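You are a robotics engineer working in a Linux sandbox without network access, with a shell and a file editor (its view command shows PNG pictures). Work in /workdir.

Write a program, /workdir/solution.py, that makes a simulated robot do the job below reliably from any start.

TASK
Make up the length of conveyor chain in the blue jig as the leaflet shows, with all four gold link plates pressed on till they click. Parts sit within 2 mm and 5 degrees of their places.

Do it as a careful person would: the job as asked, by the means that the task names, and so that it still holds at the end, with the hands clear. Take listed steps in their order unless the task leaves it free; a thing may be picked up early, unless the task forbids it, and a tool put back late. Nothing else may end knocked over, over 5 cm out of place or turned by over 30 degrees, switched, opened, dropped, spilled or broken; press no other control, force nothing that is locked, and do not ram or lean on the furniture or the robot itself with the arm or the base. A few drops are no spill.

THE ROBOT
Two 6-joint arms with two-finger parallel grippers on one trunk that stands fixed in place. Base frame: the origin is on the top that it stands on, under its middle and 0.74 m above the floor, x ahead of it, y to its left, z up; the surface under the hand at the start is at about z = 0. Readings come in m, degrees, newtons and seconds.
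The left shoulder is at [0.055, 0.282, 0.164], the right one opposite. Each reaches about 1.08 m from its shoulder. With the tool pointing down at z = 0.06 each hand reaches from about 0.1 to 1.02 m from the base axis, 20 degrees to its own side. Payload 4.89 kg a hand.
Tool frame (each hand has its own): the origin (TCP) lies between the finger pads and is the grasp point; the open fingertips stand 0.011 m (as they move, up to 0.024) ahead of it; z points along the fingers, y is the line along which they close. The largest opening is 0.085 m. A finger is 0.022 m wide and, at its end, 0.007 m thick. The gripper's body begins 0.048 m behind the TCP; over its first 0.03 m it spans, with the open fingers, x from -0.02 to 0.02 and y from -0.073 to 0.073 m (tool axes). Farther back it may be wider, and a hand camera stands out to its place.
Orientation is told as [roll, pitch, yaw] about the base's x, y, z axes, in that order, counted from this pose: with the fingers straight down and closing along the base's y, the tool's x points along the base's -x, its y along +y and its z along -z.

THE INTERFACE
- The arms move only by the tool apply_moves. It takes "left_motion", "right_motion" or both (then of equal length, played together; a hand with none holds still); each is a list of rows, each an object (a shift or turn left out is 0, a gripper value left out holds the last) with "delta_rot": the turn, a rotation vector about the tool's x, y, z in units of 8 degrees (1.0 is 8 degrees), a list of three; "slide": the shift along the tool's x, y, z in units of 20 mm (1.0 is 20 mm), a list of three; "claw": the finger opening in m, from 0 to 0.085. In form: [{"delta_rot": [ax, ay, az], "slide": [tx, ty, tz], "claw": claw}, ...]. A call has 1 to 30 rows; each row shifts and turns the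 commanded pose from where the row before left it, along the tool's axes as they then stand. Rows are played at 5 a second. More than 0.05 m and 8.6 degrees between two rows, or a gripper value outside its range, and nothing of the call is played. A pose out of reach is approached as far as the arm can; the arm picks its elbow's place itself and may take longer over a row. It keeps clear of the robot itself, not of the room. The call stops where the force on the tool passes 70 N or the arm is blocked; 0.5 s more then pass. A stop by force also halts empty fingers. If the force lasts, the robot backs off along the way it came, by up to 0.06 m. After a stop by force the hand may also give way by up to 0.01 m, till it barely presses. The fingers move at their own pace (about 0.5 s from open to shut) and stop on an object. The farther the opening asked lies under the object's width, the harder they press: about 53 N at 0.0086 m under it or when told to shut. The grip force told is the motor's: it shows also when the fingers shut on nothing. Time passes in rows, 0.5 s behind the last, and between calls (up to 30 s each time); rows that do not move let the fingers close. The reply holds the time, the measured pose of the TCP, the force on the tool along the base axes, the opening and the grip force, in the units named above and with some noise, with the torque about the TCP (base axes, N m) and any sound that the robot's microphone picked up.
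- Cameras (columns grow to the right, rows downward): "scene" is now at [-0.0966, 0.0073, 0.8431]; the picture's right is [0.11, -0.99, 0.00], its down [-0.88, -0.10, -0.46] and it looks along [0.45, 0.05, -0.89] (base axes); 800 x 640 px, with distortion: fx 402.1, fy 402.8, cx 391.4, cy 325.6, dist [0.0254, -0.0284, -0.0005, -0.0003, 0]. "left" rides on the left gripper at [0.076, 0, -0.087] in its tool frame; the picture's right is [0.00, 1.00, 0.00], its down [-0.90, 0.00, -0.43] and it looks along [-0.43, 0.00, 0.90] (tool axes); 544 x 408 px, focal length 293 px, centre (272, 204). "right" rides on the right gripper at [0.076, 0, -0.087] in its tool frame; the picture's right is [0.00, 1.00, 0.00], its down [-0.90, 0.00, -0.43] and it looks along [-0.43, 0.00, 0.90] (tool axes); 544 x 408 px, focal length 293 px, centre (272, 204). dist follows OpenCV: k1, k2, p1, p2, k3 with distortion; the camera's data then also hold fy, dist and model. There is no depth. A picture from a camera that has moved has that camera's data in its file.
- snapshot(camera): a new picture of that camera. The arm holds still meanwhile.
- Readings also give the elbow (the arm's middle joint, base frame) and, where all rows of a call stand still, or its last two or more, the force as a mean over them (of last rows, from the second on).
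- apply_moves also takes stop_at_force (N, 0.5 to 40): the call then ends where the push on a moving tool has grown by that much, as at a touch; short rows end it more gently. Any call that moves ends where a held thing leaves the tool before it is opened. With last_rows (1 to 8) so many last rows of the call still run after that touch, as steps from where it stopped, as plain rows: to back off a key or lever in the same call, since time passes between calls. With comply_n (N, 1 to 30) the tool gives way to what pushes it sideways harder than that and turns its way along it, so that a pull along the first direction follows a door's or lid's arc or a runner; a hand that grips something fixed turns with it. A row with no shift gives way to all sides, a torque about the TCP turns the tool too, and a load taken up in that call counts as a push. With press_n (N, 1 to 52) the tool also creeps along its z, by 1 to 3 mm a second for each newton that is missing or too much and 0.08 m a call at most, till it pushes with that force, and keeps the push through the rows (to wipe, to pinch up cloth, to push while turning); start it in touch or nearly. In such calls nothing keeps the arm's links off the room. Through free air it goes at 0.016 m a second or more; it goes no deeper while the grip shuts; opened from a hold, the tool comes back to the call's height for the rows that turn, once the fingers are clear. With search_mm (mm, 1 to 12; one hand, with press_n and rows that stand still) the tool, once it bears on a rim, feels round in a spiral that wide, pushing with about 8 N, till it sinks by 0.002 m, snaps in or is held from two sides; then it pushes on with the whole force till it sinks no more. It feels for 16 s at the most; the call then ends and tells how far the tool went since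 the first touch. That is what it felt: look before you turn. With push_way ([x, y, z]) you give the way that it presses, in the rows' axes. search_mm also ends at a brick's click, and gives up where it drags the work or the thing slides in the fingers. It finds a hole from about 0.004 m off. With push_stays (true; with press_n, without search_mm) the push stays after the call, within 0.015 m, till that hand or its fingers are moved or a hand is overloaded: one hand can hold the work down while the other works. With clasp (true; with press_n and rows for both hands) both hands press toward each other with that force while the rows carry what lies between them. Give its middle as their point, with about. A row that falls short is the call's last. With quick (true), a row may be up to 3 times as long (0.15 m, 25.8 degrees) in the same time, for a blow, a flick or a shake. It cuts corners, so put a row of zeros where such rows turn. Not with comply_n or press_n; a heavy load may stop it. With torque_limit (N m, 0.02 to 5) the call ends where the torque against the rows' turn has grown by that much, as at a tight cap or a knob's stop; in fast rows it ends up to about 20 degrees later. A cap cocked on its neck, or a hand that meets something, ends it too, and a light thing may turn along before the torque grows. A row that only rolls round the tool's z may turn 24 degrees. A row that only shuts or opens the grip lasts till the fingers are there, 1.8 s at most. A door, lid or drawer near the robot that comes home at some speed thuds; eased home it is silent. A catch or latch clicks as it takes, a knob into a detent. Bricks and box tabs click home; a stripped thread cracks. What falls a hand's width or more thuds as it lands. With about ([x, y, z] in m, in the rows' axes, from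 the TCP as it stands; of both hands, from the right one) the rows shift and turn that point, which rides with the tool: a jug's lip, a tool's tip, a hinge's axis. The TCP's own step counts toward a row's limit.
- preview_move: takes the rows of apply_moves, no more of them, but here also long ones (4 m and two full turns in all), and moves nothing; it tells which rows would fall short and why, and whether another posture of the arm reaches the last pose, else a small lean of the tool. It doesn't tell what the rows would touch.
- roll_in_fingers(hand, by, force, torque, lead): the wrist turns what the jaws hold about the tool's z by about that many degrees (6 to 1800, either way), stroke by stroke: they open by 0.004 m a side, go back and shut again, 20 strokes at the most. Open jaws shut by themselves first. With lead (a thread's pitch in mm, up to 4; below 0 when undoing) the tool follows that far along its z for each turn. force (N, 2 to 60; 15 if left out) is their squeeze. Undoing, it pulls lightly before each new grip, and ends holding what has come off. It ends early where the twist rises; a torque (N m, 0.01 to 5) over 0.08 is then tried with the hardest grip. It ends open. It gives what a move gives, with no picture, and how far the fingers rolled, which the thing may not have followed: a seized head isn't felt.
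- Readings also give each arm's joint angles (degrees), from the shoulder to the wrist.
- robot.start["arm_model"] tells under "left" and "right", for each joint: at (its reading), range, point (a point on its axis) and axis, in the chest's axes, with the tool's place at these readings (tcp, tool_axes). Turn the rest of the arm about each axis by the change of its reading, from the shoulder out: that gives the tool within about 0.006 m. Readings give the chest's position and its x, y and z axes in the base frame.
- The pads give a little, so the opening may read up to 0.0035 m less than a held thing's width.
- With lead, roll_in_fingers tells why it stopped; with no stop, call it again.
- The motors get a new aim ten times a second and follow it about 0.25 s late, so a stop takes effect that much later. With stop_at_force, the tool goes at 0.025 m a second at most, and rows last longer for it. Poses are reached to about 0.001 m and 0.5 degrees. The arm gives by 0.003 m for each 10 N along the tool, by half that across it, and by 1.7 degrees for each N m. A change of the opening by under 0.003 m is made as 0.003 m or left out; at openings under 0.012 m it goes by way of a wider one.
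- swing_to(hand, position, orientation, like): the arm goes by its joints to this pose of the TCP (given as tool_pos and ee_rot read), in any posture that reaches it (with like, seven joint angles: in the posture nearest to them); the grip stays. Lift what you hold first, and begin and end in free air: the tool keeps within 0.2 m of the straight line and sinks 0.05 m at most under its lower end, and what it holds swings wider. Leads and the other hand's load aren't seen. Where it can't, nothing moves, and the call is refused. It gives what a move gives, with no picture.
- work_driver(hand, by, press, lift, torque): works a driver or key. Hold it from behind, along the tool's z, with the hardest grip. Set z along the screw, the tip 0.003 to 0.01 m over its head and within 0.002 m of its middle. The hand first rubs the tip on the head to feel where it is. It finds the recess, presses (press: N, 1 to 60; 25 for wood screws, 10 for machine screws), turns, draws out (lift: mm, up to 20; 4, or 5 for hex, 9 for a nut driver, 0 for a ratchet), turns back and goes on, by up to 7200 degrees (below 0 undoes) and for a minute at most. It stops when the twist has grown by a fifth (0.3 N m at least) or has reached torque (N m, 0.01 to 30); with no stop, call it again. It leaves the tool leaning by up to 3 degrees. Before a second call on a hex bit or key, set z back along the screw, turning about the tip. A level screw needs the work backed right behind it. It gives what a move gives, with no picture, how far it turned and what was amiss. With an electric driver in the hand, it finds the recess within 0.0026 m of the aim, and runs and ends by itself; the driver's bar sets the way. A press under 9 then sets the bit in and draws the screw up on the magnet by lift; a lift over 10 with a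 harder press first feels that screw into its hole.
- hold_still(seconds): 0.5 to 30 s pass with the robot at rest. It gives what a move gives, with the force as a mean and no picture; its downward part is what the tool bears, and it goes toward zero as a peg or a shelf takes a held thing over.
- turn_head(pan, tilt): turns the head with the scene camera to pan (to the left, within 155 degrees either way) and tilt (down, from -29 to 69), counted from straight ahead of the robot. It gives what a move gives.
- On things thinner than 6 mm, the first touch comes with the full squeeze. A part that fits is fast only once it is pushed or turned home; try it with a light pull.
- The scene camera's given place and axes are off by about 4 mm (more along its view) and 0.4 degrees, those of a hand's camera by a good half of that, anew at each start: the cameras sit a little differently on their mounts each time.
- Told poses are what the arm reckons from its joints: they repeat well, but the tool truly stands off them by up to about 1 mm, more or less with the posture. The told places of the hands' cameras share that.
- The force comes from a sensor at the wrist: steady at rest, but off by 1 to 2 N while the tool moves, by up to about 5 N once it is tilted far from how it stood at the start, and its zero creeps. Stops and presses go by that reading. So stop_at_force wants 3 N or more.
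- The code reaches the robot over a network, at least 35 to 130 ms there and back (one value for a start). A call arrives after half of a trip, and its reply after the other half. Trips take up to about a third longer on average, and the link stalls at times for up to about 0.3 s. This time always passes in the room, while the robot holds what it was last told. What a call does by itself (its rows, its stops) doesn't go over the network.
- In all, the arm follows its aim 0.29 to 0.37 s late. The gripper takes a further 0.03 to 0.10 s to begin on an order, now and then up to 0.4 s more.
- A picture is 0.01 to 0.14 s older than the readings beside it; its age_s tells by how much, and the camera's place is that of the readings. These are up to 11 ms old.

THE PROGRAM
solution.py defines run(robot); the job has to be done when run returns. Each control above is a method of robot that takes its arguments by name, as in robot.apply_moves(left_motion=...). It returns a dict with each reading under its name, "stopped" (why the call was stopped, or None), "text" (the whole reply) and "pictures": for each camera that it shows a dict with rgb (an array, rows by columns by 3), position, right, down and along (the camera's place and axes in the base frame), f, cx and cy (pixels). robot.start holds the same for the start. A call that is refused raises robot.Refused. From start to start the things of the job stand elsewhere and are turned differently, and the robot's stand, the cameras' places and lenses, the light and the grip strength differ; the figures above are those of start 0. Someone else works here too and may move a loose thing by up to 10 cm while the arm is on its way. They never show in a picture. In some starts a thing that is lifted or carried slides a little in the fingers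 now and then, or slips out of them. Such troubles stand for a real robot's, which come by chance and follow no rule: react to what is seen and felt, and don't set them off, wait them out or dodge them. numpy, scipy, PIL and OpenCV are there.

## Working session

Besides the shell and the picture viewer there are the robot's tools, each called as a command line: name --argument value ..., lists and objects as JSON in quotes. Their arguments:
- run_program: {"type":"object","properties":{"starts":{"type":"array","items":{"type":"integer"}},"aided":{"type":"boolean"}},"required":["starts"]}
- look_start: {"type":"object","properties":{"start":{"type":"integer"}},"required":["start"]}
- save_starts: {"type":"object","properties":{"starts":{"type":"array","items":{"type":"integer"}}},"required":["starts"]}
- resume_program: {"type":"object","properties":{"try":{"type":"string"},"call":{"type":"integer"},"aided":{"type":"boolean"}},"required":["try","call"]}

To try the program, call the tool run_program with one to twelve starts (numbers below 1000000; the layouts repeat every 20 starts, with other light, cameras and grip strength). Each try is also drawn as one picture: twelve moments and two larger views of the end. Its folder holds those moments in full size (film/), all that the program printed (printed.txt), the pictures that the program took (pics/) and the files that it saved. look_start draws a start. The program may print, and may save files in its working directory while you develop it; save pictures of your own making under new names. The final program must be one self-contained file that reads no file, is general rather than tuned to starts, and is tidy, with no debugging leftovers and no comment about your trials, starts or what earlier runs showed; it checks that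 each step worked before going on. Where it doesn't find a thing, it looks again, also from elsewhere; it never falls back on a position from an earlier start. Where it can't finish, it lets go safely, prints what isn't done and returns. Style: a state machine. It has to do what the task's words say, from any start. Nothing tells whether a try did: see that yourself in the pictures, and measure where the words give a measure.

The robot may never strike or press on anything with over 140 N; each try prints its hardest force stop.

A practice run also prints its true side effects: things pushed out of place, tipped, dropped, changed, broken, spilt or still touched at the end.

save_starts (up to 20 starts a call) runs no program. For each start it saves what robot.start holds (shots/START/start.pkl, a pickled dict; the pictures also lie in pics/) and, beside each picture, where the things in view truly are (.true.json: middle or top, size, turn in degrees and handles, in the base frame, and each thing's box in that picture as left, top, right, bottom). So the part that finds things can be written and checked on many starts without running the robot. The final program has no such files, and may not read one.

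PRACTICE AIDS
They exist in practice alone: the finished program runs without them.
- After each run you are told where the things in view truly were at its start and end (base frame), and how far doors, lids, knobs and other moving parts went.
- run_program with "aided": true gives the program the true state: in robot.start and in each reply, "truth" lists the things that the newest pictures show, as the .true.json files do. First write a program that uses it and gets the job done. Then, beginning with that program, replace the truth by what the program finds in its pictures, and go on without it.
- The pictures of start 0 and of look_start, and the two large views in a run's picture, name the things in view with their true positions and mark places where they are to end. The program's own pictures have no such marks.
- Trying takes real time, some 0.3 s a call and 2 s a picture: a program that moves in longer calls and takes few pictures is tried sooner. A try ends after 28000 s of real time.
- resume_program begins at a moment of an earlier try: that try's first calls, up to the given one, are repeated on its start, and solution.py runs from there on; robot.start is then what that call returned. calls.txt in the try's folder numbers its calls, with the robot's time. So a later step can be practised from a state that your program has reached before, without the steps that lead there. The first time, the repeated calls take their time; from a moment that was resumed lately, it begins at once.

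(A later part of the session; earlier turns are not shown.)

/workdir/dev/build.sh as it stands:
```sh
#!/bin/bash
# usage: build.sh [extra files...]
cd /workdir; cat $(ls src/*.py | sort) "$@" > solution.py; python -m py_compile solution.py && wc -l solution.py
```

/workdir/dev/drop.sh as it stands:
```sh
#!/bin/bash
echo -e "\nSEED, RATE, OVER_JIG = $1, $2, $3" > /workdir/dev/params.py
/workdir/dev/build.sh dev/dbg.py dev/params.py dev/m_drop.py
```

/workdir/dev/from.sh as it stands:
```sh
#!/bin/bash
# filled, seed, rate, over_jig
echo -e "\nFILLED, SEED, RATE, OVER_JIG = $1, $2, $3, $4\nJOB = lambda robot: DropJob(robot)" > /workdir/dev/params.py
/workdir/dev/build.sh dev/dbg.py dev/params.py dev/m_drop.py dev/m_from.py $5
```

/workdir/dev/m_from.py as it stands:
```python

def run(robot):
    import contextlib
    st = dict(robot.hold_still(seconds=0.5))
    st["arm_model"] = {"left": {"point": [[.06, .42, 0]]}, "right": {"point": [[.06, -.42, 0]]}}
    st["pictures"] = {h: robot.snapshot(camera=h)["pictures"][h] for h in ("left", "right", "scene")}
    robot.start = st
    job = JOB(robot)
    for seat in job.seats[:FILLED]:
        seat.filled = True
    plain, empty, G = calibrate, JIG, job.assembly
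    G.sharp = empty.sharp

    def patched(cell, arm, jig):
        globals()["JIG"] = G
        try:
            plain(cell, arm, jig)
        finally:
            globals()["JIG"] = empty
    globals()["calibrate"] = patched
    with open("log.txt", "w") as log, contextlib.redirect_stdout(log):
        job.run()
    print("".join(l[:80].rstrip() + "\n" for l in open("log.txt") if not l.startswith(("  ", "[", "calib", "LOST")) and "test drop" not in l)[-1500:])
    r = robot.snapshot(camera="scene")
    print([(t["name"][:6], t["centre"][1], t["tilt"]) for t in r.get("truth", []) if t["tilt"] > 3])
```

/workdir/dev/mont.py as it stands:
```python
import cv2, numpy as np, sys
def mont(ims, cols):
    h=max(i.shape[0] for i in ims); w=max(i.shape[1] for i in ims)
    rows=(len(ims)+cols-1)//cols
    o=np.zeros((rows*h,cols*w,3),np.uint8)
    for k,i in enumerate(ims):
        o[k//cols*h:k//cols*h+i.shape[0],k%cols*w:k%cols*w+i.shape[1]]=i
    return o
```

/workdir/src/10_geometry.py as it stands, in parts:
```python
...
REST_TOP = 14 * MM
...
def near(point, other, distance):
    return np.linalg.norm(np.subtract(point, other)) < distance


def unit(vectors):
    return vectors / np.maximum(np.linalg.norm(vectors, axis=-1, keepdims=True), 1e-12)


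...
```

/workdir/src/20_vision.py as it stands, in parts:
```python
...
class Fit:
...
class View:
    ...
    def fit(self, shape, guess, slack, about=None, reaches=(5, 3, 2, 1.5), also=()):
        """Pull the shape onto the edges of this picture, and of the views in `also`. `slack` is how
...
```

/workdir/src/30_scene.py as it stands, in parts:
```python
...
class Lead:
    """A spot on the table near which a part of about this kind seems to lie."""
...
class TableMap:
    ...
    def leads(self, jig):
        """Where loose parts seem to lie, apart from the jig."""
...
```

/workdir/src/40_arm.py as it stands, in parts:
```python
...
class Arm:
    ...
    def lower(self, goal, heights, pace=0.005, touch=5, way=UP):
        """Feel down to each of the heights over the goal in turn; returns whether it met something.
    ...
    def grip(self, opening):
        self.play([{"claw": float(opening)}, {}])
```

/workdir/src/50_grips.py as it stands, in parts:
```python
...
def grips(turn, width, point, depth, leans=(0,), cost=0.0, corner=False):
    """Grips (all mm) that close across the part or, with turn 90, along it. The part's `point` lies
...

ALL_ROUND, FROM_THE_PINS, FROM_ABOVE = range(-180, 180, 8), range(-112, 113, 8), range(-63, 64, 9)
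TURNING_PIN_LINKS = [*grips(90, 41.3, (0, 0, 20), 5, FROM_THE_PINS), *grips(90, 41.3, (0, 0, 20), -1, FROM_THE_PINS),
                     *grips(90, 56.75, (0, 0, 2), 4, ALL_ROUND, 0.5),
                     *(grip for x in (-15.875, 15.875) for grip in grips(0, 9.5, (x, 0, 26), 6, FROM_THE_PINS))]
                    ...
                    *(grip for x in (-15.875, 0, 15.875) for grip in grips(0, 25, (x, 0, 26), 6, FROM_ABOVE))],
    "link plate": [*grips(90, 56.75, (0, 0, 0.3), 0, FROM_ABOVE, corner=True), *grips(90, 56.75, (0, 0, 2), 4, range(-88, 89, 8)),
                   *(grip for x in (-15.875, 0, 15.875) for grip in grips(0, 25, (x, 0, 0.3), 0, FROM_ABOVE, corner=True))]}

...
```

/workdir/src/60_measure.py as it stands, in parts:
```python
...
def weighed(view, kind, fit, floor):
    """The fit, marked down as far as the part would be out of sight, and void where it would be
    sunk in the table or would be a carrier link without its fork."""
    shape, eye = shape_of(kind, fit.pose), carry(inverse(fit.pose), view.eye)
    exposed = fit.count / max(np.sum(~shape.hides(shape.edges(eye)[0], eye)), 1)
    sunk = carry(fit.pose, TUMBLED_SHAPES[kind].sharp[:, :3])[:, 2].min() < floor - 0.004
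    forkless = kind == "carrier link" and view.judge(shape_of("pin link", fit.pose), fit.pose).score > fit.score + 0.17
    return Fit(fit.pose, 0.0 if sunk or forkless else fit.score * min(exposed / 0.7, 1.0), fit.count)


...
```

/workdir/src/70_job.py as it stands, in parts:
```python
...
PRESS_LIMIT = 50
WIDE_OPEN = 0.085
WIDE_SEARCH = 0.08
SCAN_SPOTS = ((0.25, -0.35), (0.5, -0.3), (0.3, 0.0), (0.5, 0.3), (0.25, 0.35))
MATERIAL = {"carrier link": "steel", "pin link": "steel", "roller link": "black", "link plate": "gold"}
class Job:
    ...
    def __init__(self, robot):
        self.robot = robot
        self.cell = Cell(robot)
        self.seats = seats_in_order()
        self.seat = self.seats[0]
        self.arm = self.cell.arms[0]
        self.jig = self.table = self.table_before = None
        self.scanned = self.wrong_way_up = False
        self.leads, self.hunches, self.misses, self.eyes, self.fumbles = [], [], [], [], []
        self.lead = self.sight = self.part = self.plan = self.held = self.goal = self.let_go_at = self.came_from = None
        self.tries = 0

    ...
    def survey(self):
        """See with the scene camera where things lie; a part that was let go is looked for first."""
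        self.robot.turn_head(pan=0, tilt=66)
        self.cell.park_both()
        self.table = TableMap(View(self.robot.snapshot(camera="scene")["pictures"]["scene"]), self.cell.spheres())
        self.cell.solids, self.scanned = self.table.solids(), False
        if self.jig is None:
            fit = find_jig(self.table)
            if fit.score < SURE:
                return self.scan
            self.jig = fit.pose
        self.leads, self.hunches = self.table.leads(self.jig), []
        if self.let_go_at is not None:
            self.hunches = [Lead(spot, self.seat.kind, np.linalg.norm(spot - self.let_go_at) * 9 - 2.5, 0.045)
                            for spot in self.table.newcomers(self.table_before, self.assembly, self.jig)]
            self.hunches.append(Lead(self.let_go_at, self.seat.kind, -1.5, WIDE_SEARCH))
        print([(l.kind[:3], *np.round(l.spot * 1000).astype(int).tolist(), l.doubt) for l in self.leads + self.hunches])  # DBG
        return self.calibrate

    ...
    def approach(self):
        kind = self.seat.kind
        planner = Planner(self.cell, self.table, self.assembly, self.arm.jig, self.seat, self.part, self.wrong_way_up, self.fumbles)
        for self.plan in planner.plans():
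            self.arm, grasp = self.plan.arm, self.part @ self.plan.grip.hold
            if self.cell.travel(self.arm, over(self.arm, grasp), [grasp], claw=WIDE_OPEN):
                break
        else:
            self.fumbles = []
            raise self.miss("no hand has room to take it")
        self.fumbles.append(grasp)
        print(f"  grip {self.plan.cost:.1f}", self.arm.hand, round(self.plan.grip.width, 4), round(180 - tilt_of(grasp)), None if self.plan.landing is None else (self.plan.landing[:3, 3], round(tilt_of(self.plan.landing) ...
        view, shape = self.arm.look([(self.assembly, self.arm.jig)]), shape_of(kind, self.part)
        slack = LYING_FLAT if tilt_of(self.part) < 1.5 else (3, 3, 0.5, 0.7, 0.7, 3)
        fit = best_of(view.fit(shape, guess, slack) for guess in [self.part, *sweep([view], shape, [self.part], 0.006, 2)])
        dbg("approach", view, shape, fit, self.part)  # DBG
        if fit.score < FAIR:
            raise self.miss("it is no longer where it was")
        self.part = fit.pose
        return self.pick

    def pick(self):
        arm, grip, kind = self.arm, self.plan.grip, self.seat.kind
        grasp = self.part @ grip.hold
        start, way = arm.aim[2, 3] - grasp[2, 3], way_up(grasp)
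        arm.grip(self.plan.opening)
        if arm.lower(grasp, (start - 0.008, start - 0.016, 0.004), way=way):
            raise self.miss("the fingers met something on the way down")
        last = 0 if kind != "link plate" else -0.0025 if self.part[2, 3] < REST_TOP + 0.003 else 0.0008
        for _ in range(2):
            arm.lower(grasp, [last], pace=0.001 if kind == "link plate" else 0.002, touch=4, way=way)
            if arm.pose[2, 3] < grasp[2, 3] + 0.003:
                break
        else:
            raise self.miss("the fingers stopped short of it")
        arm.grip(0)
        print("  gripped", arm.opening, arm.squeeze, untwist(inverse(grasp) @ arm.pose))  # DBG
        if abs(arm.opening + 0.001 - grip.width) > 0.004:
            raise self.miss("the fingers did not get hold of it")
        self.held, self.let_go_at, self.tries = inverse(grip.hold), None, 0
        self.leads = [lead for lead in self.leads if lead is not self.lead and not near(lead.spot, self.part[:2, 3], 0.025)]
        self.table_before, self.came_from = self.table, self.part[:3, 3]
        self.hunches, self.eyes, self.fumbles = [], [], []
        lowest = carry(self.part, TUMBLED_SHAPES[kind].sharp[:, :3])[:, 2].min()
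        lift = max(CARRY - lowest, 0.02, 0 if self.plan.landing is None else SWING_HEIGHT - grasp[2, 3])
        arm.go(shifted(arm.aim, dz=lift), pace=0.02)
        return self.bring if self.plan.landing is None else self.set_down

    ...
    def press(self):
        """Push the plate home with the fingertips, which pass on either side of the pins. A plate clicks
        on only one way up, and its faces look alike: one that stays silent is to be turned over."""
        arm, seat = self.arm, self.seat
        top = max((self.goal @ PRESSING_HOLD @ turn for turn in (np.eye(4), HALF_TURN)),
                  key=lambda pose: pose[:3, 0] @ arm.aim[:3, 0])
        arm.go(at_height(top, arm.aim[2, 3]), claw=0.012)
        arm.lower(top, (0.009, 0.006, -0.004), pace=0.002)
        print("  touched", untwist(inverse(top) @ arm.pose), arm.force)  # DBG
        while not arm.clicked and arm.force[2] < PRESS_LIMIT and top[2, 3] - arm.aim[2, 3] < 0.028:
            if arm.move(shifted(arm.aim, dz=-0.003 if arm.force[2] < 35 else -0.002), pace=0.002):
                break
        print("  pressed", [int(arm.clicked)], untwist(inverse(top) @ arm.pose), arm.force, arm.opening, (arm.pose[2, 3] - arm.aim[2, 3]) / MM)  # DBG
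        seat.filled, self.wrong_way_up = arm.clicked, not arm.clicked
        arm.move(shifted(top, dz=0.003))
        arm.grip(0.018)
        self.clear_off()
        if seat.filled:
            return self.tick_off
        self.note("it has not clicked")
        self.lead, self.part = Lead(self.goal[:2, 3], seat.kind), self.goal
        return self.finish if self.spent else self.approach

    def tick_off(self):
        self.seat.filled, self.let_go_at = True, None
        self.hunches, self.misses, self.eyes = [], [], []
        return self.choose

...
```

View /workdir/dev/a.png

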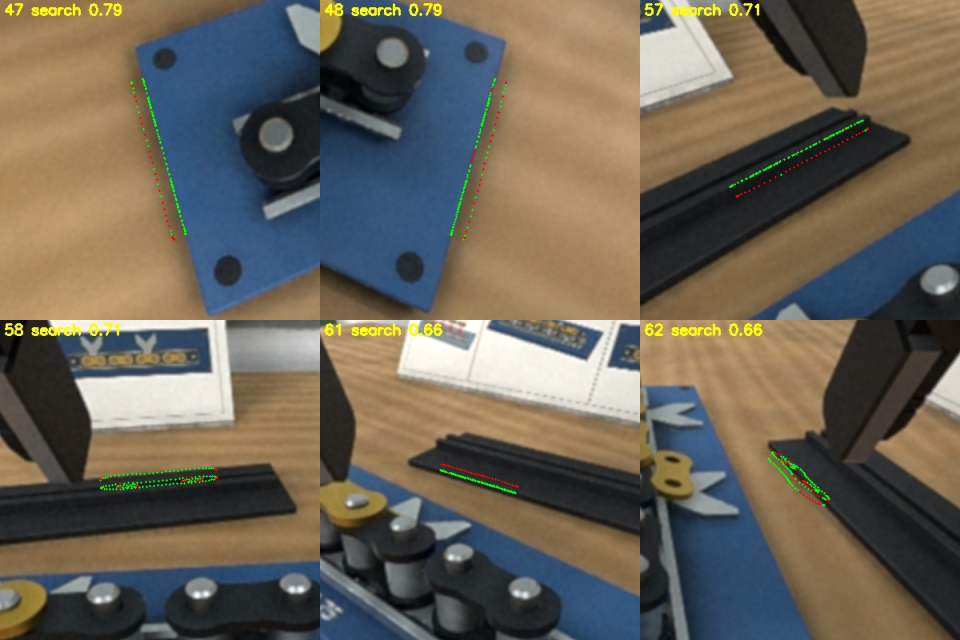

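```bash
cd /workdir; cat > dev/sub.py <<'E'
def sub(p, *pairs):
    p = '/workdir/src/' + p
    s = open(p).read()
    for a, b in pairs:
        assert s.count(a) == 1, (p, a, s.count(a))
        s = s.replace(a, b)
    open(p, 'w').write(s)
E
cd dev; python - <<'E'
from sub import sub
sub('60_measure.py',
('''    """The fit, marked down as far as the part would be out of sight, and void where it would be
    sunk in the table or would be a carrier link without its fork."""''',
'''    """The fit, marked down as far as the part would be out of sight. It is void where it would be sunk
    in the table, a carrier link without its fork, or a plate seen edge on, which any straight edge mimics."""'''),
('''    return Fit(fit.pose, 0.0 if sunk or forkless else''','''    edge_on = kind == "link plate" and abs(unit(eye)[2]) < 0.25
    return Fit(fit.pose, 0.0 if sunk or forkless or edge_on else'''))
sub('70_job.py',
('''        last = 0 if kind != "link plate" else -0.0025 if self.part[2, 3] < REST_TOP + 0.003 else 0.0008
        for _ in range(2):
            arm.lower(grasp, [last], pace=0.001 if kind == "link plate" else 0.002, touch=4, way=way)
''','''        last, pace = (-0.002, 0.001) if kind == "link plate" else (0, 0.002)
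        for _ in range(2):
            arm.lower(grasp, [last], pace, touch=4, way=way)
'''),
('        arm.grip(0)\n','        arm.grip(max(grip.width - FULL_SQUEEZE, 0))\n'),
('WIDE_OPEN = 0.085\n','WIDE_OPEN = 0.085\nFULL_SQUEEZE = 0.012\n'),
('''        self.leads = [lead for lead in self.leads if lead is not self.lead and not near(lead.spot, self.part[:2, 3], 0.025)]
''',''),
('''        kind = self.seat.kind
        planner =''','''        kind, spot = self.seat.kind, self.part[:2, 3]
        self.leads = [lead for lead in self.leads if lead is not self.lead and not near(lead.spot, spot, 0.025)]
        self.lead = Lead(spot, kind)
        self.last_seen = [self.lead]
        planner ='''),
('self.leads, self.hunches = self.table.leads(self.jig), []','self.leads, self.hunches = self.table.leads(self.jig), list(self.last_seen)'),
('''            self.hunches = [Lead(spot, self.seat.kind, np.linalg.norm(spot - self.let_go_at) * 9 - 2.5, 0.045)
                            for spot''','''            self.hunches += [Lead(spot, self.seat.kind, np.linalg.norm(spot - self.let_go_at) * 9 - 2.5, 0.045)
                             for spot'''),
('self.leads, self.hunches, self.misses, self.eyes, self.fumbles = [], [], [], [], []','self.leads, self.hunches, self.last_seen, self.misses, self.eyes, self.fumbles = [], [], [], [], [], []'),
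('self.hunches, self.eyes, self.fumbles = [], [], []','self.hunches, self.last_seen, self.eyes, self.fumbles = [], [], [], []'),
('self.hunches, self.misses, self.eyes = [], [], []','self.hunches, self.last_seen, self.misses, self.eyes = [], [], [], []'),
('        self.lead, self.part = Lead(self.goal[:2, 3], seat.kind), self.goal\n','        self.part = self.goal\n'),
)
E
cd ..; sed -i 's/\[-1500:\]/[-700:]/' dev/m_from.py; dev/from.sh 11 1 0 0
```

```text
1910 solution.py
```

resume_program --try "030_start1" --call 501 --aided true

```text
start 1: the program ran to its end; ended at 1601 s after 404 calls; force stops 0; side effects: none; picture: runs/033_start1/film.png
truly, at the start (base frame, m): roller link middle [0.37, 0.408, 0.014], turned 118.0 degrees; roller link middle [0.167, 0.185, 0.014], turned 86.0 degrees; roller link middle [0.172, 0.081, 0.014], turned 139.0 degrees; roller link middle [0.057, 0.242, 0.014], turned -32.0 degrees; roller link middle [0.475, 0.146, 0.014], turned 179.0 degrees; carrier link middle [0.224, -0.318, 0.02], turned -155.0 degrees; pin link middle [0.189, -0.061, 0.02], turned 101.0 degrees; carrier link middle [0.36, -0.378, 0.02], turned -86.0 degrees; pin link middle [0.445, -0.237, 0.02], turned -102.0 degrees; link plate middle [0.456, 0.064, 0.016], turned 7.0 degrees; link plate middle [0.464, 0.007, 0.016], turned 7.0 degrees; link plate middle [0.471, -0.051, 0.016], turned 7.0 degrees; link plate middle [0.478, -0.108, 0.016], turned 7.0 degrees; leaflet middle [0.695, 0.122, 0.133], turned -85.0 degrees; plate rest middle [0.467, -0.022, 0.007], turned -83.0 degrees
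truly, at the end (base frame, m): roller link middle [0.31, -0.087, 0.03], turned 89.0 degrees; roller link middle [0.31, 0.167, 0.03], turned 90.0 degrees; roller link middle [0.31, 0.103, 0.03], turned 89.0 degrees; roller link middle [0.31, -0.023, 0.03], turned 91.0 degrees; roller link middle [0.31, 0.04, 0.03], turned -89.0 degrees; carrier link middle [0.333, 0.135, 0.032], turned -90.0 degrees; pin link middle [0.31, 0.072, 0.032], turned 89.0 degrees; carrier link middle [0.333, 0.009, 0.032], turned -90.0 degrees; pin link middle [0.311, -0.055, 0.032], turned -90.0 degrees; link plate middle [0.31, 0.135, 0.047], turned 90.0 degrees; link plate middle [0.31, 0.009, 0.047], turned -89.0 degrees; link plate middle [0.31, 0.072, 0.047], turned 89.0 degrees; link plate middle [0.311, -0.055, 0.047], turned -90.0 degrees
link plate 3: stopped in row 5 (right hand): the held thing left the tool; the c
link plate 3: stopped in row 4 (right hand): the held thing left the tool; the c
link plate 3: set down, to be taken anew
link plate 3: it has not clicked
link plate 3: set down, to be taken anew
link plate 3: set down, to be taken anew
link plate 4: it has not clicked
link plate 4: set down, to be taken anew
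link plate 4: set down, to be taken anew
The chain is made up, with all four plates clicked on.

[]
```

```bash
cd /workdir; grep -v "seat off\|seat score\|jig score\|^calib\|^\[(" runs/033_start1/log.txt | cut -c1-180 | head -48
```

```text
[881.0] survey carrier link 1
[915.4] survey carrier link 1
[1086.5] locate link plate 3
  #11 locate score 0.69 n 93 at [335.43  19.07  14.12] yaw 95.8 tilt 0.0 
  truth [([0.31, 0.135, 0.047], 90.0, 0), ([0.334, 0.019, 0.02], -83.0, 10), ([0.31, 0.071, 0.047], 90.0, 0)] fit mid [334.04  19.25  20.13]
  #12 search score 0.96 n 97 at [333.71  19.25  18.16] yaw 96.5 tilt 9.5 
  #13 search score 0.96 n 97 at [333.71  19.25  18.16] yaw 96.5 tilt 9.5 
  grip 0.9 right 0.0568 1 (array([ 0.47, -0.29,  0.  ]), 0, 9)
  #14 approach score 0.95 n 116 at [333.48  19.14  18.25] yaw 96.5 tilt 9.6 [-0.08  0.25  0.05  0.02 -0.06  0.01]
  gripped 0.0557 35.1 [ 0.37 -0.19  1.02 -0.36 -0.08  0.33]
  ! 1112.9 [] stopped in row 5 (right hand): the held thing left the tool; the commanded pose is now the measured one [344.6  20.4 107.4] 0.0451
link plate 3: stopped in row 5 (right hand): the held thing left the tool; the commanded pose is now the measured one
LOST at [344.6  20.4 107.6] 1113.8
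[1113.8] survey link plate 3
[1126.2] locate link plate 3
  #15 locate score 0.68 n 105 at [334.27   9.36  14.13] yaw 92.0 tilt 0.0 
  truth [([0.334, 0.01, 0.02], -88.0, 169), ([0.31, 0.071, 0.047], 89.0, 0)] fit mid [333.43   9.59  20.41]
  #16 search score 0.91 n 105 at [333.08   9.59  18.44] yaw 91.7 tilt 10.0 
  #17 search score 0.91 n 105 at [333.08   9.59  18.44] yaw 91.7 tilt 10.0 
  grip 0.9 right 0.0568 1 (array([ 0.47, -0.29,  0.  ]), 0, 9)
  #18 approach score 0.97 n 116 at [333.41   9.81  18.52] yaw 91.7 tilt 10.0 [ 0.21 -0.32  0.14  0.07 -0.02 -0.01]
  gripped 0.0549 31.2 [ 1.69  0.41  0.57 -0.14  0.32  0.39]
  ! 1165.0 [] stopped in row 4 (right hand): the held thing left the tool; the commanded pose is now the measured one [345.5   9.8  87.6] 0.0431
link plate 3: stopped in row 4 (right hand): the held thing left the tool; the commanded pose is now the measured one
LOST at [345.6   9.8  87.7] 1165.8
[1168.0] survey link plate 3
[1180.2] locate link plate 3
  #19 locate score 0.70 n 108 at [335.67   8.49  14.11] yaw 90.3 tilt 0.0 
  truth [([0.335, 0.008, 0.02], -90.0, 170), ([0.31, 0.071, 0.047], 89.0, 0)] fit mid [334.79   8.09  19.94]
  #20 search score 0.95 n 107 at [334.45   8.09  17.97] yaw 90.0 tilt 9.9 
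  #21 search score 0.95 n 107 at [334.45   8.09  17.97] yaw 90.0 tilt 9.9 
  grip 0.9 right 0.0568 1 (array([ 0.47, -0.29,  0.  ]), 0, 9)
  #22 approach score 0.97 n 116 at [334.54   8.32  18.01] yaw 90.0 tilt 9.8 [ 0.24 -0.09  0.06 -0.04 -0.02  0.05]
  gripped 0.0568 37.9 [-0.34 -0.04  2.13 -0.11  0.03  0.13]
  landed [ 1.09 -0.42  0.03 -0.1  -0.1  -0.  ] [ 0.4 -0.4  1.4]
link plate 3: set down, to be taken anew
[1242.1] locate link plate 3
  #23 locate score 0.97 n 116 at [ 472.17 -285.23    0.03] yaw 135.5 tilt 0.0 
  grip 0.1 right 0.023 0 None
  #24 approach score 0.94 n 116 at [ 471.97 -285.22   -0.06] yaw 135.5 tilt 0.0 [ 0.14  0.13 -0.09 -0.   -0.01  0.07]
  gripped 0.0216 34.0 [ 0.2   0.67 -0.19  0.01 -0.01  0.13]
  #25 held score 0.91 n 97 at [310.47   8.11  63.44] yaw -90.3 tilt 0.1 [-0.02  0.07  0.11  0.03 -0.15 -0.07]
  mouth [ 0.1   0.36  0.01 -0.24  0.17] down [-0.23  0.7   0.12] [-0.5 -1.   5.9]
  touched [-0.6  -0.5  -0.04 -0.02  0.19 -0.25] [ 0.2 -1.1  1.4]
  pressed [0] [-1.2  -3.    0.27  0.07 -0.01 -0.25] [-3.2 -7.6 51.5] 0.0109 20.70000000000001
  ! 1292.1 [] stopped in row 2 (right hand): the held thing left the tool; the commanded pose is now the measured one [310.1   7.3  75.6] 0.0123
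link plate 3: it has not clicked
  grip 40.0 right 0.025 0 (array([ 0.47, -0.29,  0.  ]), 0, 0)
```

```bash
cd /workdir; grep gripped runs/033_start1/log.txt | cut -c1-30 | tr '\n' ';'; echo; grep gripped runs/031_start1/log.txt | cut -c1-30 | tr '\n' ';'; cd dev; python - <<'E'
from sub import sub
sub('50_grips.py',
('''ALL_ROUND, FROM_THE_PINS, FROM_ABOVE = range(-180, 180, 8), range(-112, 113, 8), range(-63, 64, 9)
''','''ALL_ROUND, FROM_THE_PINS, FROM_ABOVE = range(-180, 180, 8), range(-112, 113, 8), range(-63, 64, 9)
UPRIGHT_OR_ASLANT = [lean for lean in FROM_ABOVE if not 0 < abs(lean) < 27]
'''),
('4, ALL_ROUND, 0.5),','4, ALL_ROUND),'),
('''    "link plate": [*grips(90, 56.75, (0, 0, 0.3), 0, FROM_ABOVE, corner=True), *grips(90, 56.75, (0, 0, 2), 4, range(-88, 89, 8)),
                   *(grip for x in (-15.875, 0, 15.875) for grip in grips(0, 25, (x, 0, 0.3), 0, FROM_ABOVE, corner=True))]}''',
'''    "link plate": [*grips(90, 56.75, (0, 0, 0.3), 0, UPRIGHT_OR_ASLANT, corner=True),
                   *grips(90, 56.75, (0, 0, 2), 4, range(-88, 89, 8)),
                   *(grip for x in (-15.875, 0, 15.875) for grip in grips(0, 25, (x, 0, 0.3), 0, UPRIGHT_OR_ASLANT, corner=True))]}'''))
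sub('70_job.py',('FULL_SQUEEZE = 0.012','FULL_SQUEEZE = 0.02'))
E
cd ..; dev/drop.sh 2 0.3 0.4
```

```text
  gripped 0.0557 35.1 [ 0.37 -;  gripped 0.0549 31.2 [ 1.69  ;  gripped 0.0568 37.9 [-0.34 -;  gripped 0.0216 34.0 [ 0.2   ;  gripped 0.0241 36.6 [-0.25 -;  gripped 0.0235 35.4 [-0.22 -;  gripped 0.0221 36.6 [-0.34  ;  gripped 0.0221 36.4 [ 0.57  ;  gripped 0.0235 36.6 [-0.05  ;  gripped 0.0235 35.0 [-0.32 -;  gripped 0.0221 37.8 [-0.25  ;
  gripped 0.0 28.9 [ 1.59 -0.4;  gripped 0.0221 38.1 [-1.87  ;  gripped 0.0 27.4 [-0.68 -0.3;  gripped 0.0 27.7 [ 0.52 -0.2;  gripped 0.0216 37.9 [-0.02 -;  gripped 0.0235 37.8 [-0.23 -;  gripped 0.0216 37.6 [ 0.08 -;  gripped 0.0 27.9 [ 0.6   0.2;  gripped 0.0 26.0 [ 2.14 -8.8;  gripped 0.056 36.9 [ 1.15  0;  gripped 0.0221 37.6 [-0.32 -;1886 solution.py
```

run_program --starts '[5,9,13]' --aided true

```text
start 5: the program ran to its end; ended at 781 s after 476 calls; force stops 0; side effects: none; picture: runs/034_start5/film.png
truly, at the start (base frame, m): roller link middle [0.24, 0.053, 0.014], turned 128.0 degrees; roller link middle [0.21, 0.187, 0.014], turned -152.0 degrees; roller link middle [0.473, 0.255, 0.014], turned -148.0 degrees; roller link middle [0.148, 0.253, 0.014], turned 13.0 degrees; roller link middle [0.388, 0.488, 0.014], turned -87.0 degrees; carrier link middle [0.364, -0.254, 0.02], turned -168.0 degrees; pin link middle [0.202, -0.307, 0.02], turned 122.0 degrees; pin link middle [0.207, -0.081, 0.02], turned -28.0 degrees; link plate middle [0.479, 0.162, 0.016], turned -11.0 degrees; link plate middle [0.468, 0.105, 0.016], turned -11.0 degrees; link plate middle [0.458, 0.048, 0.016], turned -11.0 degrees; link plate middle [0.447, -0.009, 0.016], turned -11.0 degrees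; leaflet middle [0.667, 0.052, 0.133], turned -88.0 degrees; plate rest middle [0.463, 0.077, 0.007], turned -101.0 degrees
truly, at the end (base frame, m): roller link middle [0.31, 0.103, 0.03], turned 90.0 degrees; roller link middle [0.31, 0.167, 0.03], turned -90.0 degrees; roller link middle [0.31, -0.024, 0.03], turned -89.0 degrees; roller link middle [0.31, 0.04, 0.03], turned 90.0 degrees; roller link middle [0.31, -0.087, 0.03], turned 89.0 degrees; carrier link middle [0.333, 0.135, 0.032], turned -90.0 degrees; pin link middle [0.311, -0.055, 0.032], turned 90.0 degrees; carrier link middle [0.333, 0.008, 0.032], turned -90.0 degrees; pin link middle [0.31, 0.072, 0.032], turned -89.0 degrees; link plate middle [0.311, -0.055, 0.047], turned 90.0 degrees; link plate middle [0.31, 0.136, 0.047], turned 90.0 degrees; link plate middle [0.31, 0.072, 0.047], turned 92.0 degrees; link plate middle [0.31, 0.008, 0.047], turned 90.0 degrees
The chain is made up, with all four plates clicked on.

start 9: the program ran to its end; ended at 1428 s after 800 calls; force stops 0; side effects: none; picture: runs/034_start9/film.png
truly, at the start (base frame, m): roller link middle [0.19, 0.142, 0.014], turned -61.0 degrees; roller link middle [0.505, 0.333, 0.014], turned 38.0 degrees; roller link middle [0.146, 0.27, 0.014], turned -143.0 degrees; roller link middle [0.481, 0.159, 0.014], turned -146.0 degrees; roller link middle [0.345, 0.37, 0.014], turned 108.0 degrees; carrier link middle [0.214, -0.346, 0.02], turned 106.0 degrees; pin link middle [0.402, -0.249, 0.02], turned 102.0 degrees; carrier link middle [0.208, 0.023, 0.02], turned 75.0 degrees; pin link middle [0.294, -0.246, 0.02], turned -145.0 degrees; link plate middle [0.475, 0.072, 0.016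], turned 3.0 degrees; link plate middle [0.478, 0.014, 0.016], turned 3.0 degrees; link plate middle [0.481, -0.044, 0.016], turned 3.0 degrees; link plate middle [0.484, -0.102, 0.016], turned 3.0 degrees; leaflet middle [0.665, -0.033, 0.133], turned -92.0 degrees; plate rest middle [0.479, -0.015, 0.007], turned -87.0 degrees
truly, at the end (base frame, m): roller link middle [0.31, 0.167, 0.03], turned -90.0 degrees; roller link middle [0.31, -0.087, 0.03], turned 89.0 degrees; roller link middle [0.311, 0.04, 0.03], turned 89.0 degrees; roller link middle [0.311, 0.104, 0.03], turned -90.0 degrees; roller link middle [0.311, -0.023, 0.03], turned 90.0 degrees; carrier link middle [0.333, 0.009, 0.032], turned -90.0 degrees; pin link middle [0.311, -0.055, 0.032], turned 90.0 degrees; carrier link middle [0.333, 0.136, 0.032], turned -90.0 degrees; pin link middle [0.311, 0.071, 0.032], turned -90.0 degrees; link plate middle [0.311, 0.136, 0.047], turned 90.0 degrees; link plate middle [0.311, 0.071, 0.047], turned -90.0 degrees; link plate middle [0.311, 0.009, 0.047], turned -90.0 degrees; link plate middle [0.311, -0.055, 0.047], turned 90.0 degrees
carrier link 1: stopped in row 24 (right hand): the held thing left the tool; th
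roller link 2: set down, to be taken anew
link plate 1: it has not clicked
link plate 1: set down, to be taken anew
link plate 1: set down, to be taken anew
link plate 2: no hand has room to take it
link plate 2: set down, to be taken anew
link plate 3: the fingers met something on the way down
link plate 3: no hand has room to take it
link plate 3: set down, to be taken anew
The chain is made up, with all four plates clicked on.

start 13: the program ran to its end; ended at 2088 s after 875 calls; force stops 0; side effects: none; picture: runs/034_start13/film.png
truly, at the start (base frame, m): roller link middle [0.367, 0.217, 0.014], turned 112.0 degrees; roller link middle [0.359, 0.335, 0.014], turned 88.0 degrees; roller link middle [0.19, 0.295, 0.014], turned 91.0 degrees; roller link middle [0.062, 0.149, 0.014], turned -106.0 degrees; roller link middle [0.23, 0.408, 0.014], turned -132.0 degrees; carrier link middle [0.214, -0.262, 0.02], turned 171.0 degrees; pin link middle [0.385, -0.253, 0.02], turned 108.0 degrees; carrier link middle [0.543, -0.392, 0.02], turned 13.0 degrees; pin link middle [0.331, -0.409, 0.02], turned 73.0 degrees; link plate middle [0.439, 0.075, 0.016], turned -7.0 degrees; link plate middle [0.432, 0.018, 0.016], turned -7.0 degrees; link plate middle [0.425, -0.04, 0.016], turned -7.0 degrees; link plate middle [0.418, -0.098, 0.016], turned -7.0 degrees; leaflet middle [0.626, 0.054, 0.133], turned -81.0 degrees; plate rest middle [0.429, -0.011, 0.007], turned -97.0 degrees
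truly, at the end (base frame, m): roller link middle [0.26, 0.117, 0.03], turned 90.0 degrees; roller link middle [0.26, -0.01, 0.03], turned 90.0 degrees; roller link middle [0.26, 0.053, 0.03], turned 90.0 degrees; roller link middle [0.34, 0.008, 0.019], turned -9.0 degrees; roller link middle [0.259, -0.074, 0.03], turned 90.0 degrees; carrier link middle [0.283, 0.085, 0.032], turned -90.0 degrees; pin link middle [0.26, 0.021, 0.032], turned -90.0 degrees; carrier link middle [0.283, -0.042, 0.032], turned -90.0 degrees; pin link middle [0.26, -0.105, 0.032], turned 90.0 degrees; link plate middle [0.439, 0.075, 0.016], turned -7.0 degrees; link plate middle [0.432, 0.018, 0.016], turned -7.0 degrees; link plate middle [0.425, -0.04, 0.016], turned -7.0 degrees; link plate middle [0.418, -0.098, 0.016], turned -7.0 degrees
to take it
roller link 2: no hand has room to take it
roller link 2: it does not lie where it seemed to
roller link 4: set down, to be taken anew
roller link 5: it does not lie where it seemed to
roller link 5: it does not lie where it seemed to
roller link 5: no hand has room to take it
roller link 5: it does not lie where it seemed to
roller link 5: it does not lie where it seemed to
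roller link 5: it is no longer where it was
roller link 5: it does not lie where it seemed to
roller link 5: it does not lie where it seemed to
roller link 5: no hand has room to take it
roller link 5: it does not lie where it seemed to
roller link 5: it does not lie where it seemed to
roller link 5: it does not lie where it seemed to
roller link 5: it does not lie where it seemed to
roller link 5: it is no longer where it was
Not done: roller link 5, link plate 1, link plate 2, link plate 3, link plate 4
```

```bash
cd /workdir; grep -v "seat off\|seat score\|jig score\|^calib\|^\[(\|survey" runs/034_start13/log.txt | awk '/DROP roller link 2/{f=1} f' | cut -c1-170 | head -75
```

```text
  DROP roller link 2 [-15.13  37.63  62.  ] 0
roller link 2: test drop
LOST at [297.3   5.4  89.2] 479.4
[499.5] locate roller link 2
  #53 locate score 0.35 n 189 at [345.03   7.65   0.15] yaw 162.2 tilt 0.0 
  truth [([0.34, 0.008, 0.019], -9.0, 90)] fit mid [340.4    8.16  18.54]
  #54 search score 0.84 n 237 at [342.5   22.28  18.48] yaw -8.6 tilt 89.8 
  #55 search score 0.84 n 237 at [342.5   22.28  18.48] yaw -8.6 tilt 89.8 
roller link 2: no hand has room to take it
[533.0] locate roller link 2
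  #56 locate score 0.41 n 215 at [345.65  10.58   0.24] yaw 161.6 tilt 0.0 
  truth [([0.34, 0.008, 0.019], -9.0, 90)] fit mid [340.56   7.91  18.87]
  #57 search score 0.90 n 236 at [342.67  22.03  18.84] yaw -8.5 tilt 89.9 
  #58 search score 0.90 n 236 at [342.67  22.03  18.84] yaw -8.5 tilt 89.9 
roller link 2: no hand has room to take it
[563.9] locate roller link 2
  #59 locate score 0.36 n 189 at [343.42   5.62   0.28] yaw 5.5 tilt 0.0 
  truth [([0.34, 0.008, 0.019], -9.0, 90)] fit mid [376.71 -46.58  27.01]
  #60 search score 0.44 n 174 at [366.97 -45.44  16.63] yaw 86.0 tilt 43.4 
  #61 search score 0.44 n 174 at [366.97 -45.44  16.63] yaw 86.0 tilt 43.4 
roller link 2: it does not lie where it seemed to
[563.9] locate roller link 2
  #62 locate score 0.39 n 209 at [345.47   9.17   0.27] yaw 170.6 tilt 0.0 
  truth [([0.34, 0.008, 0.019], -9.0, 90)] fit mid [340.63   7.87  18.6 ]
  #63 search score 0.70 n 238 at [342.75  21.99  18.56] yaw -8.6 tilt 89.9 
  #64 search score 0.70 n 238 at [342.75  21.99  18.56] yaw -8.6 tilt 89.9 
roller link 2: no hand has room to take it
[563.9] locate roller link 2
  #65 locate score 0.38 n 187 at [340.51   9.15   0.2 ] yaw 160.9 tilt 0.0 
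  truth [([0.34, 0.008, 0.019], -9.0, 90)] fit mid [340.6    8.05  18.58]
  #66 search score 0.82 n 237 at [342.69  22.17  18.56] yaw -8.5 tilt 89.9 
  #67 search score 0.82 n 237 at [342.69  22.17  18.56] yaw -8.5 tilt 89.9 
roller link 2: no hand has room to take it
[705.8] locate roller link 2
  #68 locate score 0.33 n 207 at [344.88   6.74   0.22] yaw 3.7 tilt 0.0 
  truth [([0.34, 0.008, 0.019], -9.0, 90)] fit mid [340.69   7.73  18.48]
  #69 search score 0.76 n 234 at [338.54  -6.38  18.48] yaw 171.3 tilt 90.0 
  #70 search score 0.76 n 234 at [338.54  -6.38  18.48] yaw 171.3 tilt 90.0 
roller link 2: no hand has room to take it
[705.8] locate roller link 2
  #71 locate score 0.38 n 238 at [352.25  20.31   0.16] yaw 94.0 tilt 0.0 
  truth [([0.34, 0.008, 0.019], -9.0, 90)] fit mid [340.44   7.85  18.5 ]
  #72 search score 0.68 n 224 at [338.34  -6.27  18.49] yaw 171.5 tilt 90.0 
  #73 search score 0.68 n 224 at [338.34  -6.27  18.49] yaw 171.5 tilt 90.0 
roller link 2: no hand has room to take it
[794.7] locate roller link 2
  #74 locate score 0.35 n 202 at [339.8    3.89   0.27] yaw 13.5 tilt 0.0 
  truth [([0.34, 0.008, 0.019], -9.0, 90)] fit mid [340.69   7.67  18.48]
  #75 search score 0.82 n 230 at [342.81  21.79  18.47] yaw -8.6 tilt 89.9 
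  #76 search score 0.82 n 230 at [342.81  21.79  18.47] yaw -8.6 tilt 89.9 
roller link 2: no hand has room to take it
[794.7] locate roller link 2
  #77 locate score 0.40 n 124 at [257.46  22.98   0.22] yaw 89.7 tilt 0.0 
  truth [([0.34, 0.008, 0.019], -9.0, 90)] fit mid [259.25  22.83  19.99]
  #78 search score 0.46 n 181 at [245.06  22.87  18.44] yaw 90.2 tilt 83.8 
  #79 search score 0.46 n 181 at [245.06  22.87  18.44] yaw 90.2 tilt 83.8 
roller link 2: it does not lie where it seemed to
[794.7] locate roller link 2
  #80 locate score 0.89 n 200 at [190.16 295.11   0.11] yaw 90.5 tilt 0.0 
  grip 0.0 right 0.023 0 None
  #81 approach score 0.83 n 194 at [190.39 295.38  -0.1 ] yaw 90.5 tilt 0.0 [ 0.26 -0.24 -0.21 -0.01  0.03  0.  ]
  gripped 0.0218 58.0 [-0.6  -0.52 -0.03 -0.02  0.06 -0.12]
  #82 held score 0.71 n 158 at [261.45  54.85  63.75] yaw 90.1 tilt 0.2 [ 0.24  0.01 -0.18  0.04 -0.06  0.01]
  mouth [0.25 0.53 0.01 0.09 0.07] down [0.58 0.24 0.57] [-0.6  2.   1.5]
  #85 placed score 0.69 n 175 at [260.04  53.76  15.77] yaw -90.1 tilt 0.5 [-0.39  0.02 -0.05  0.74 -0.01 -0.13]
[938.0] locate roller link 3
  #86 locate score 0.87 n 211 at [359.19 335.09   0.06] yaw 88.0 tilt 0.0 
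  grip 0.0 right 0.023 0 None
  #87 approach score 0.85 n 194 at [359.34 335.13   0.01] yaw 88.0 tilt 0.0 [ 0.05 -0.15 -0.06  0.01  0.02 -0.03]
  gripped 0.0218 58.3 [-0.66  0.18  0.18 -0.07 -0.02  0.21]
  #88 held score 0.74 n 158 at [259.16 -10.43  62.54] yaw 90.1 tilt 0.2 [ 0.22 -0.02 -0.09  0.02  0.13  0.08]
  mouth [-0.44  0.32 -0.18  0.01  0.08] down [-0.46  0.55  0.47] [-0.4  0.   1.3]
  #91 placed score 0.65 n 178 at [260.02 -10.42  15.75] yaw -90.2 tilt 0.2 [ 0.22  0.01 -0.16  0.18  0.06 -0.14]
[972.0] locate roller link 4
  #92 locate score 0.81 n 207 at [229.65 408.22   0.04] yaw 47.9 tilt 0.0 
```

```bash
cd /workdir; grep -v "seat off\|seat score\|jig score\|^calib\|^\[(\|survey" runs/034_start9/log.txt | awk '/DROP link plate 2/{f=1} f' | cut -c1-170 | head -50
```

```text
  DROP link plate 2 [-36.64  29.8   62.  ] 0
link plate 2: test drop
LOST at [340.2  76.5  85.1] 989.8
[880.9] locate link plate 2
  #92 locate score 0.75 n 110 at [343.13  75.76  14.17] yaw 55.6 tilt 0.0 
link plate 2: no hand has room to take it
[1025.9] locate link plate 2
  #93 locate score 0.61 n 116 at [343.28  74.5   13.99] yaw 56.6 tilt 0.0 
  truth [([0.311, 0.136, 0.047], 90.0, 0), ([0.343, 0.075, 0.018], -125.0, 12)] fit mid [342.75  75.16  18.6 ]
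  #94 search score 0.97 n 116 at [342.32  75.17  16.64] yaw 55.4 tilt 12.5 
  #95 search score 0.97 n 116 at [342.32  75.17  16.64] yaw 55.4 tilt 12.5 
  grip 1.4 left 0.025 22 (array([ 0.51,  0.33, -0.  ]), 0, 27)
  #96 approach score 0.96 n 116 at [342.41  75.17  16.65] yaw 55.2 tilt 12.5 [ 0.05 -0.07  0.02  0.01 -0.01 -0.14]
  gripped 0.0237 53.0 [ 0.07  0.49  0.27  0.06 -0.46  0.21]
  landed [ 0.76  0.85 -0.32 -0.05 -0.3  -0.09] [0.7 0.2 0.2]
link plate 2: set down, to be taken anew
[1076.2] locate link plate 2
  #97 locate score 0.98 n 116 at [514.77 333.63   0.01] yaw 44.4 tilt 0.0 
  grip 0.1 left 0.023 0 None
  #98 approach score 0.98 n 116 at [514.56 333.81   0.02] yaw 44.3 tilt 0.0 [-0.03  0.27  0.01  0.    0.01 -0.03]
  gripped 0.0216 52.4 [-1.04 -0.03  0.09 -0.    0.01  0.02]
  #99 held score 0.88 n 97 at [309.88  71.74  64.12] yaw 90.0 tilt 0.3 [-0.07 -0.16  0.09  0.   -0.39 -0.08]
  mouth [-0.49 -0.06 -0.15 -0.14  0.22] down [-0.6  -0.32  1.13] [-2.7  2.8 16.6]
  touched [ 0.08 -0.04 -1.37  0.05  0.05  0.2 ] [-0.1 -0.4  0.1]
  ! 1121.5 ['snap']  [311.2  71.8  72.8] 0.0125
  pressed [1] [-0.32  0.47  0.23 -0.05  0.15  0.1 ] [-6.   5.8 38.2] 0.0125 13.400000000000023
[1125.4] locate link plate 3
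  #101 locate score 0.98 n 116 at [481.66 -48.46  14.07] yaw 3.0 tilt 0.0 
  grip 0.1 left 0.023 0 None
  #102 approach score 0.98 n 116 at [481.73 -48.31  14.15] yaw 3.0 tilt 0.0 [ 0.07  0.14  0.08 -0.   -0.   -0.04]
  gripped 0.0216 53.0 [-0.66 -0.33  0.63 -0.01 -0.09 -0.2 ]
  DROP link plate 3 [ 44.21 -26.4   62.  ] 0
link plate 3: test drop
LOST at [283.2  -4.4  85.4] 1152.5
[1025.9] locate link plate 3
  #103 locate score 0.77 n 116 at [273.73  -2.69  14.28] yaw 68.2 tilt 0.0 
  grip 3.6 left 0.0568 63 (array([ 0.51,  0.33, -0.  ]), 0, 63)
  #104 approach score 0.69 n 116 at [273.53  -2.05  14.27] yaw 66.7 tilt 0.0 [ 0.52  0.42 -0.01 -0.01 -0.   -1.47]
  ! 1208.1 [] stopped in row 10 (left hand): the arm was blocked (forearm on something outside); the commanded pose is now the measured one [262.8   2.9  42.6] 0.0707
link plate 3: the fingers met something on the way down
[1186.2] locate link plate 3
  #105 locate score 0.73 n 116 at [273.74  -2.52  13.98] yaw 67.8 tilt 0.0 
link plate 3: no hand has room to take it
[1186.2] locate link plate 3
  #106 locate score 0.54 n 110 at [275.98  -2.23  14.27] yaw 77.0 tilt 0.0 
  truth [([0.274, -0.002, 0.016], -111.0, 18)] fit mid [274.21  -2.05  15.47]
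  #107 search score 0.98 n 116 at [274.83  -2.03  13.57] yaw -111.0 tilt 18.2 
  #108 search score 0.98 n 116 at [274.83  -2.03  13.57] yaw -111.0 tilt 18.2 
  grip 0.9 right 0.025 18 (array([ 0.32, -0.33,  0.  ]), 0, 0)
  #109 approach score 0.97 n 116 at [275.02  -2.44  13.74] yaw -110.8 tilt 18.2 [ 0.29  0.37  0.11  0.02 -0.21  0.31]
```

```bash
cd /workdir; cat dev/core.py; cat dev/t16.py | head -50; ls runs/034_start13/pics | grep scene | head -12 | tr '\n' ' '; ls runs/034_start13/*.pkl | head -3; ls shots | tr '\n' ' '
```

```text
import glob,pickle,json,sys
sys.path.insert(0,'/workdir/dev')
exec(compile(''.join(open(f).read() for f in sorted(glob.glob('/workdir/src/*.py'))),'core_src','exec'))
from mont import mont
np.set_printoptions(precision=2,suppress=True,linewidth=170)
def pic(path):
    if path.endswith('pkl'): return list(pickle.load(open(path,'rb'))['pictures'].values())[0]
    d=json.load(open(path[:-4]+'.json')); d['rgb']=cv2.imread(path)[...,::-1].copy(); return d
NOM=np.eye(4); NOM[:3,:3]=np.array([[0,1,0],[-.9027,0,-.4303],[-.4303,0,.9027]]).T; NOM[:3,3]=[.076,0,-.087]
def hview(path,err=np.eye(4),opening=0.085):
    v=View(pic(path)); v.tool=v.pose@inverse(NOM); v.pose=v.pose@err; v.screens=[(finger_shape(opening),v.tool)]; return v
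def draw(v,items,sc=2,crop=None,gain=None):
    im=v.image[...,::-1]; im=np.clip(im*(gain or 130/np.percentile(im,70)),0,255).astype(np.uint8)
    im=cv2.resize(im,None,fx=sc,fy=sc,interpolation=cv2.INTER_CUBIC); allp=[]
    for sh,pose in items:
        P,T=v.outline(sh,pose)
        if len(P)==0: continue
        px,n,o,s=v.edges_near(pose,P,T,1.5); allp.append(px)
        for u,a,b in zip(px,o,s): cv2.circle(im,tuple(np.round((u+.5)*sc-.5).astype(int)),1,(0,255,0) if abs(a)<.75 and b>1.2*v.faint else (0,0,255),-1)
    if crop and allp:
        c=np.vstack(allp); c=(c.min(0)+c.max(0))/2; c=np.clip(c,crop/2,v.size-crop/2); x,y=((c-crop/2)*sc).astype(int); im=im[y:y+crop*sc,x:x+crop*sc]
    return np.ascontiguousarray(im[::-1,::-1] if v.size[0]<600 else im)
exec(open('/workdir/dev/core.py').read())
import re
ims=[]
class FA:  # parked arms
    pass
for run in sys.argv[1:]:
    d='/workdir/runs/'+run; L=open(d+'/log.txt').read().split('\n'); fs=sorted(glob.glob(d+'/pics/*scene.png'))[1:]
    k=-1; before=None; lost=None; T={}
    def tm(k):
        if k not in T: T[k]=TableMap(View(pic(fs[k])),MAST)
        return T[k]
    for i,l in enumerate(L):
        if 'gripped' in l and float(l.split()[1])>.005: before=k
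        if l.startswith('LOST'): lost=[float(x) for x in re.findall(r'-?\d+\.?\d*',l)][:2]
        m=re.match(r'\[.*\] survey (.*)',l)
        if m:
            k+=1
            if lost:
                seats=seats_in_order(); n=[str(s) for s in seats].index(m[1]); jig=find_jig(tm(0)).pose
                asm=Group([(JIG,np.eye(4))]+[(SHAPES[s.kind],s.pose(np.eye(4))) for s in seats[:n]])
                nc=tm(k).newcomers(tm(before),asm,jig)
                nxt=next(x for x in L[i:] if 'truth' in x or 'approach score' in x)
                print(run,m[1],lost,[tuple((x/MM).round().astype(int).tolist()) for x in nc],re.sub(r'.*(truth|at) ','',nxt)[:70]); lost=None
000_scene.json 000_scene.png 012_scene.json 012_scene.png 153_scene.json 153_scene.png 314_scene.json 314_scene.png 329_scene.json 329_scene.png 344_scene.json 344_scene.png runs/034_start13/s026.pkl
runs/034_start13/s030.pkl
runs/034_start13/s054.pkl
0 1 10 11 12 13 14 15 16 17 18 19 2 3 4 5 6 7 8 9 
```

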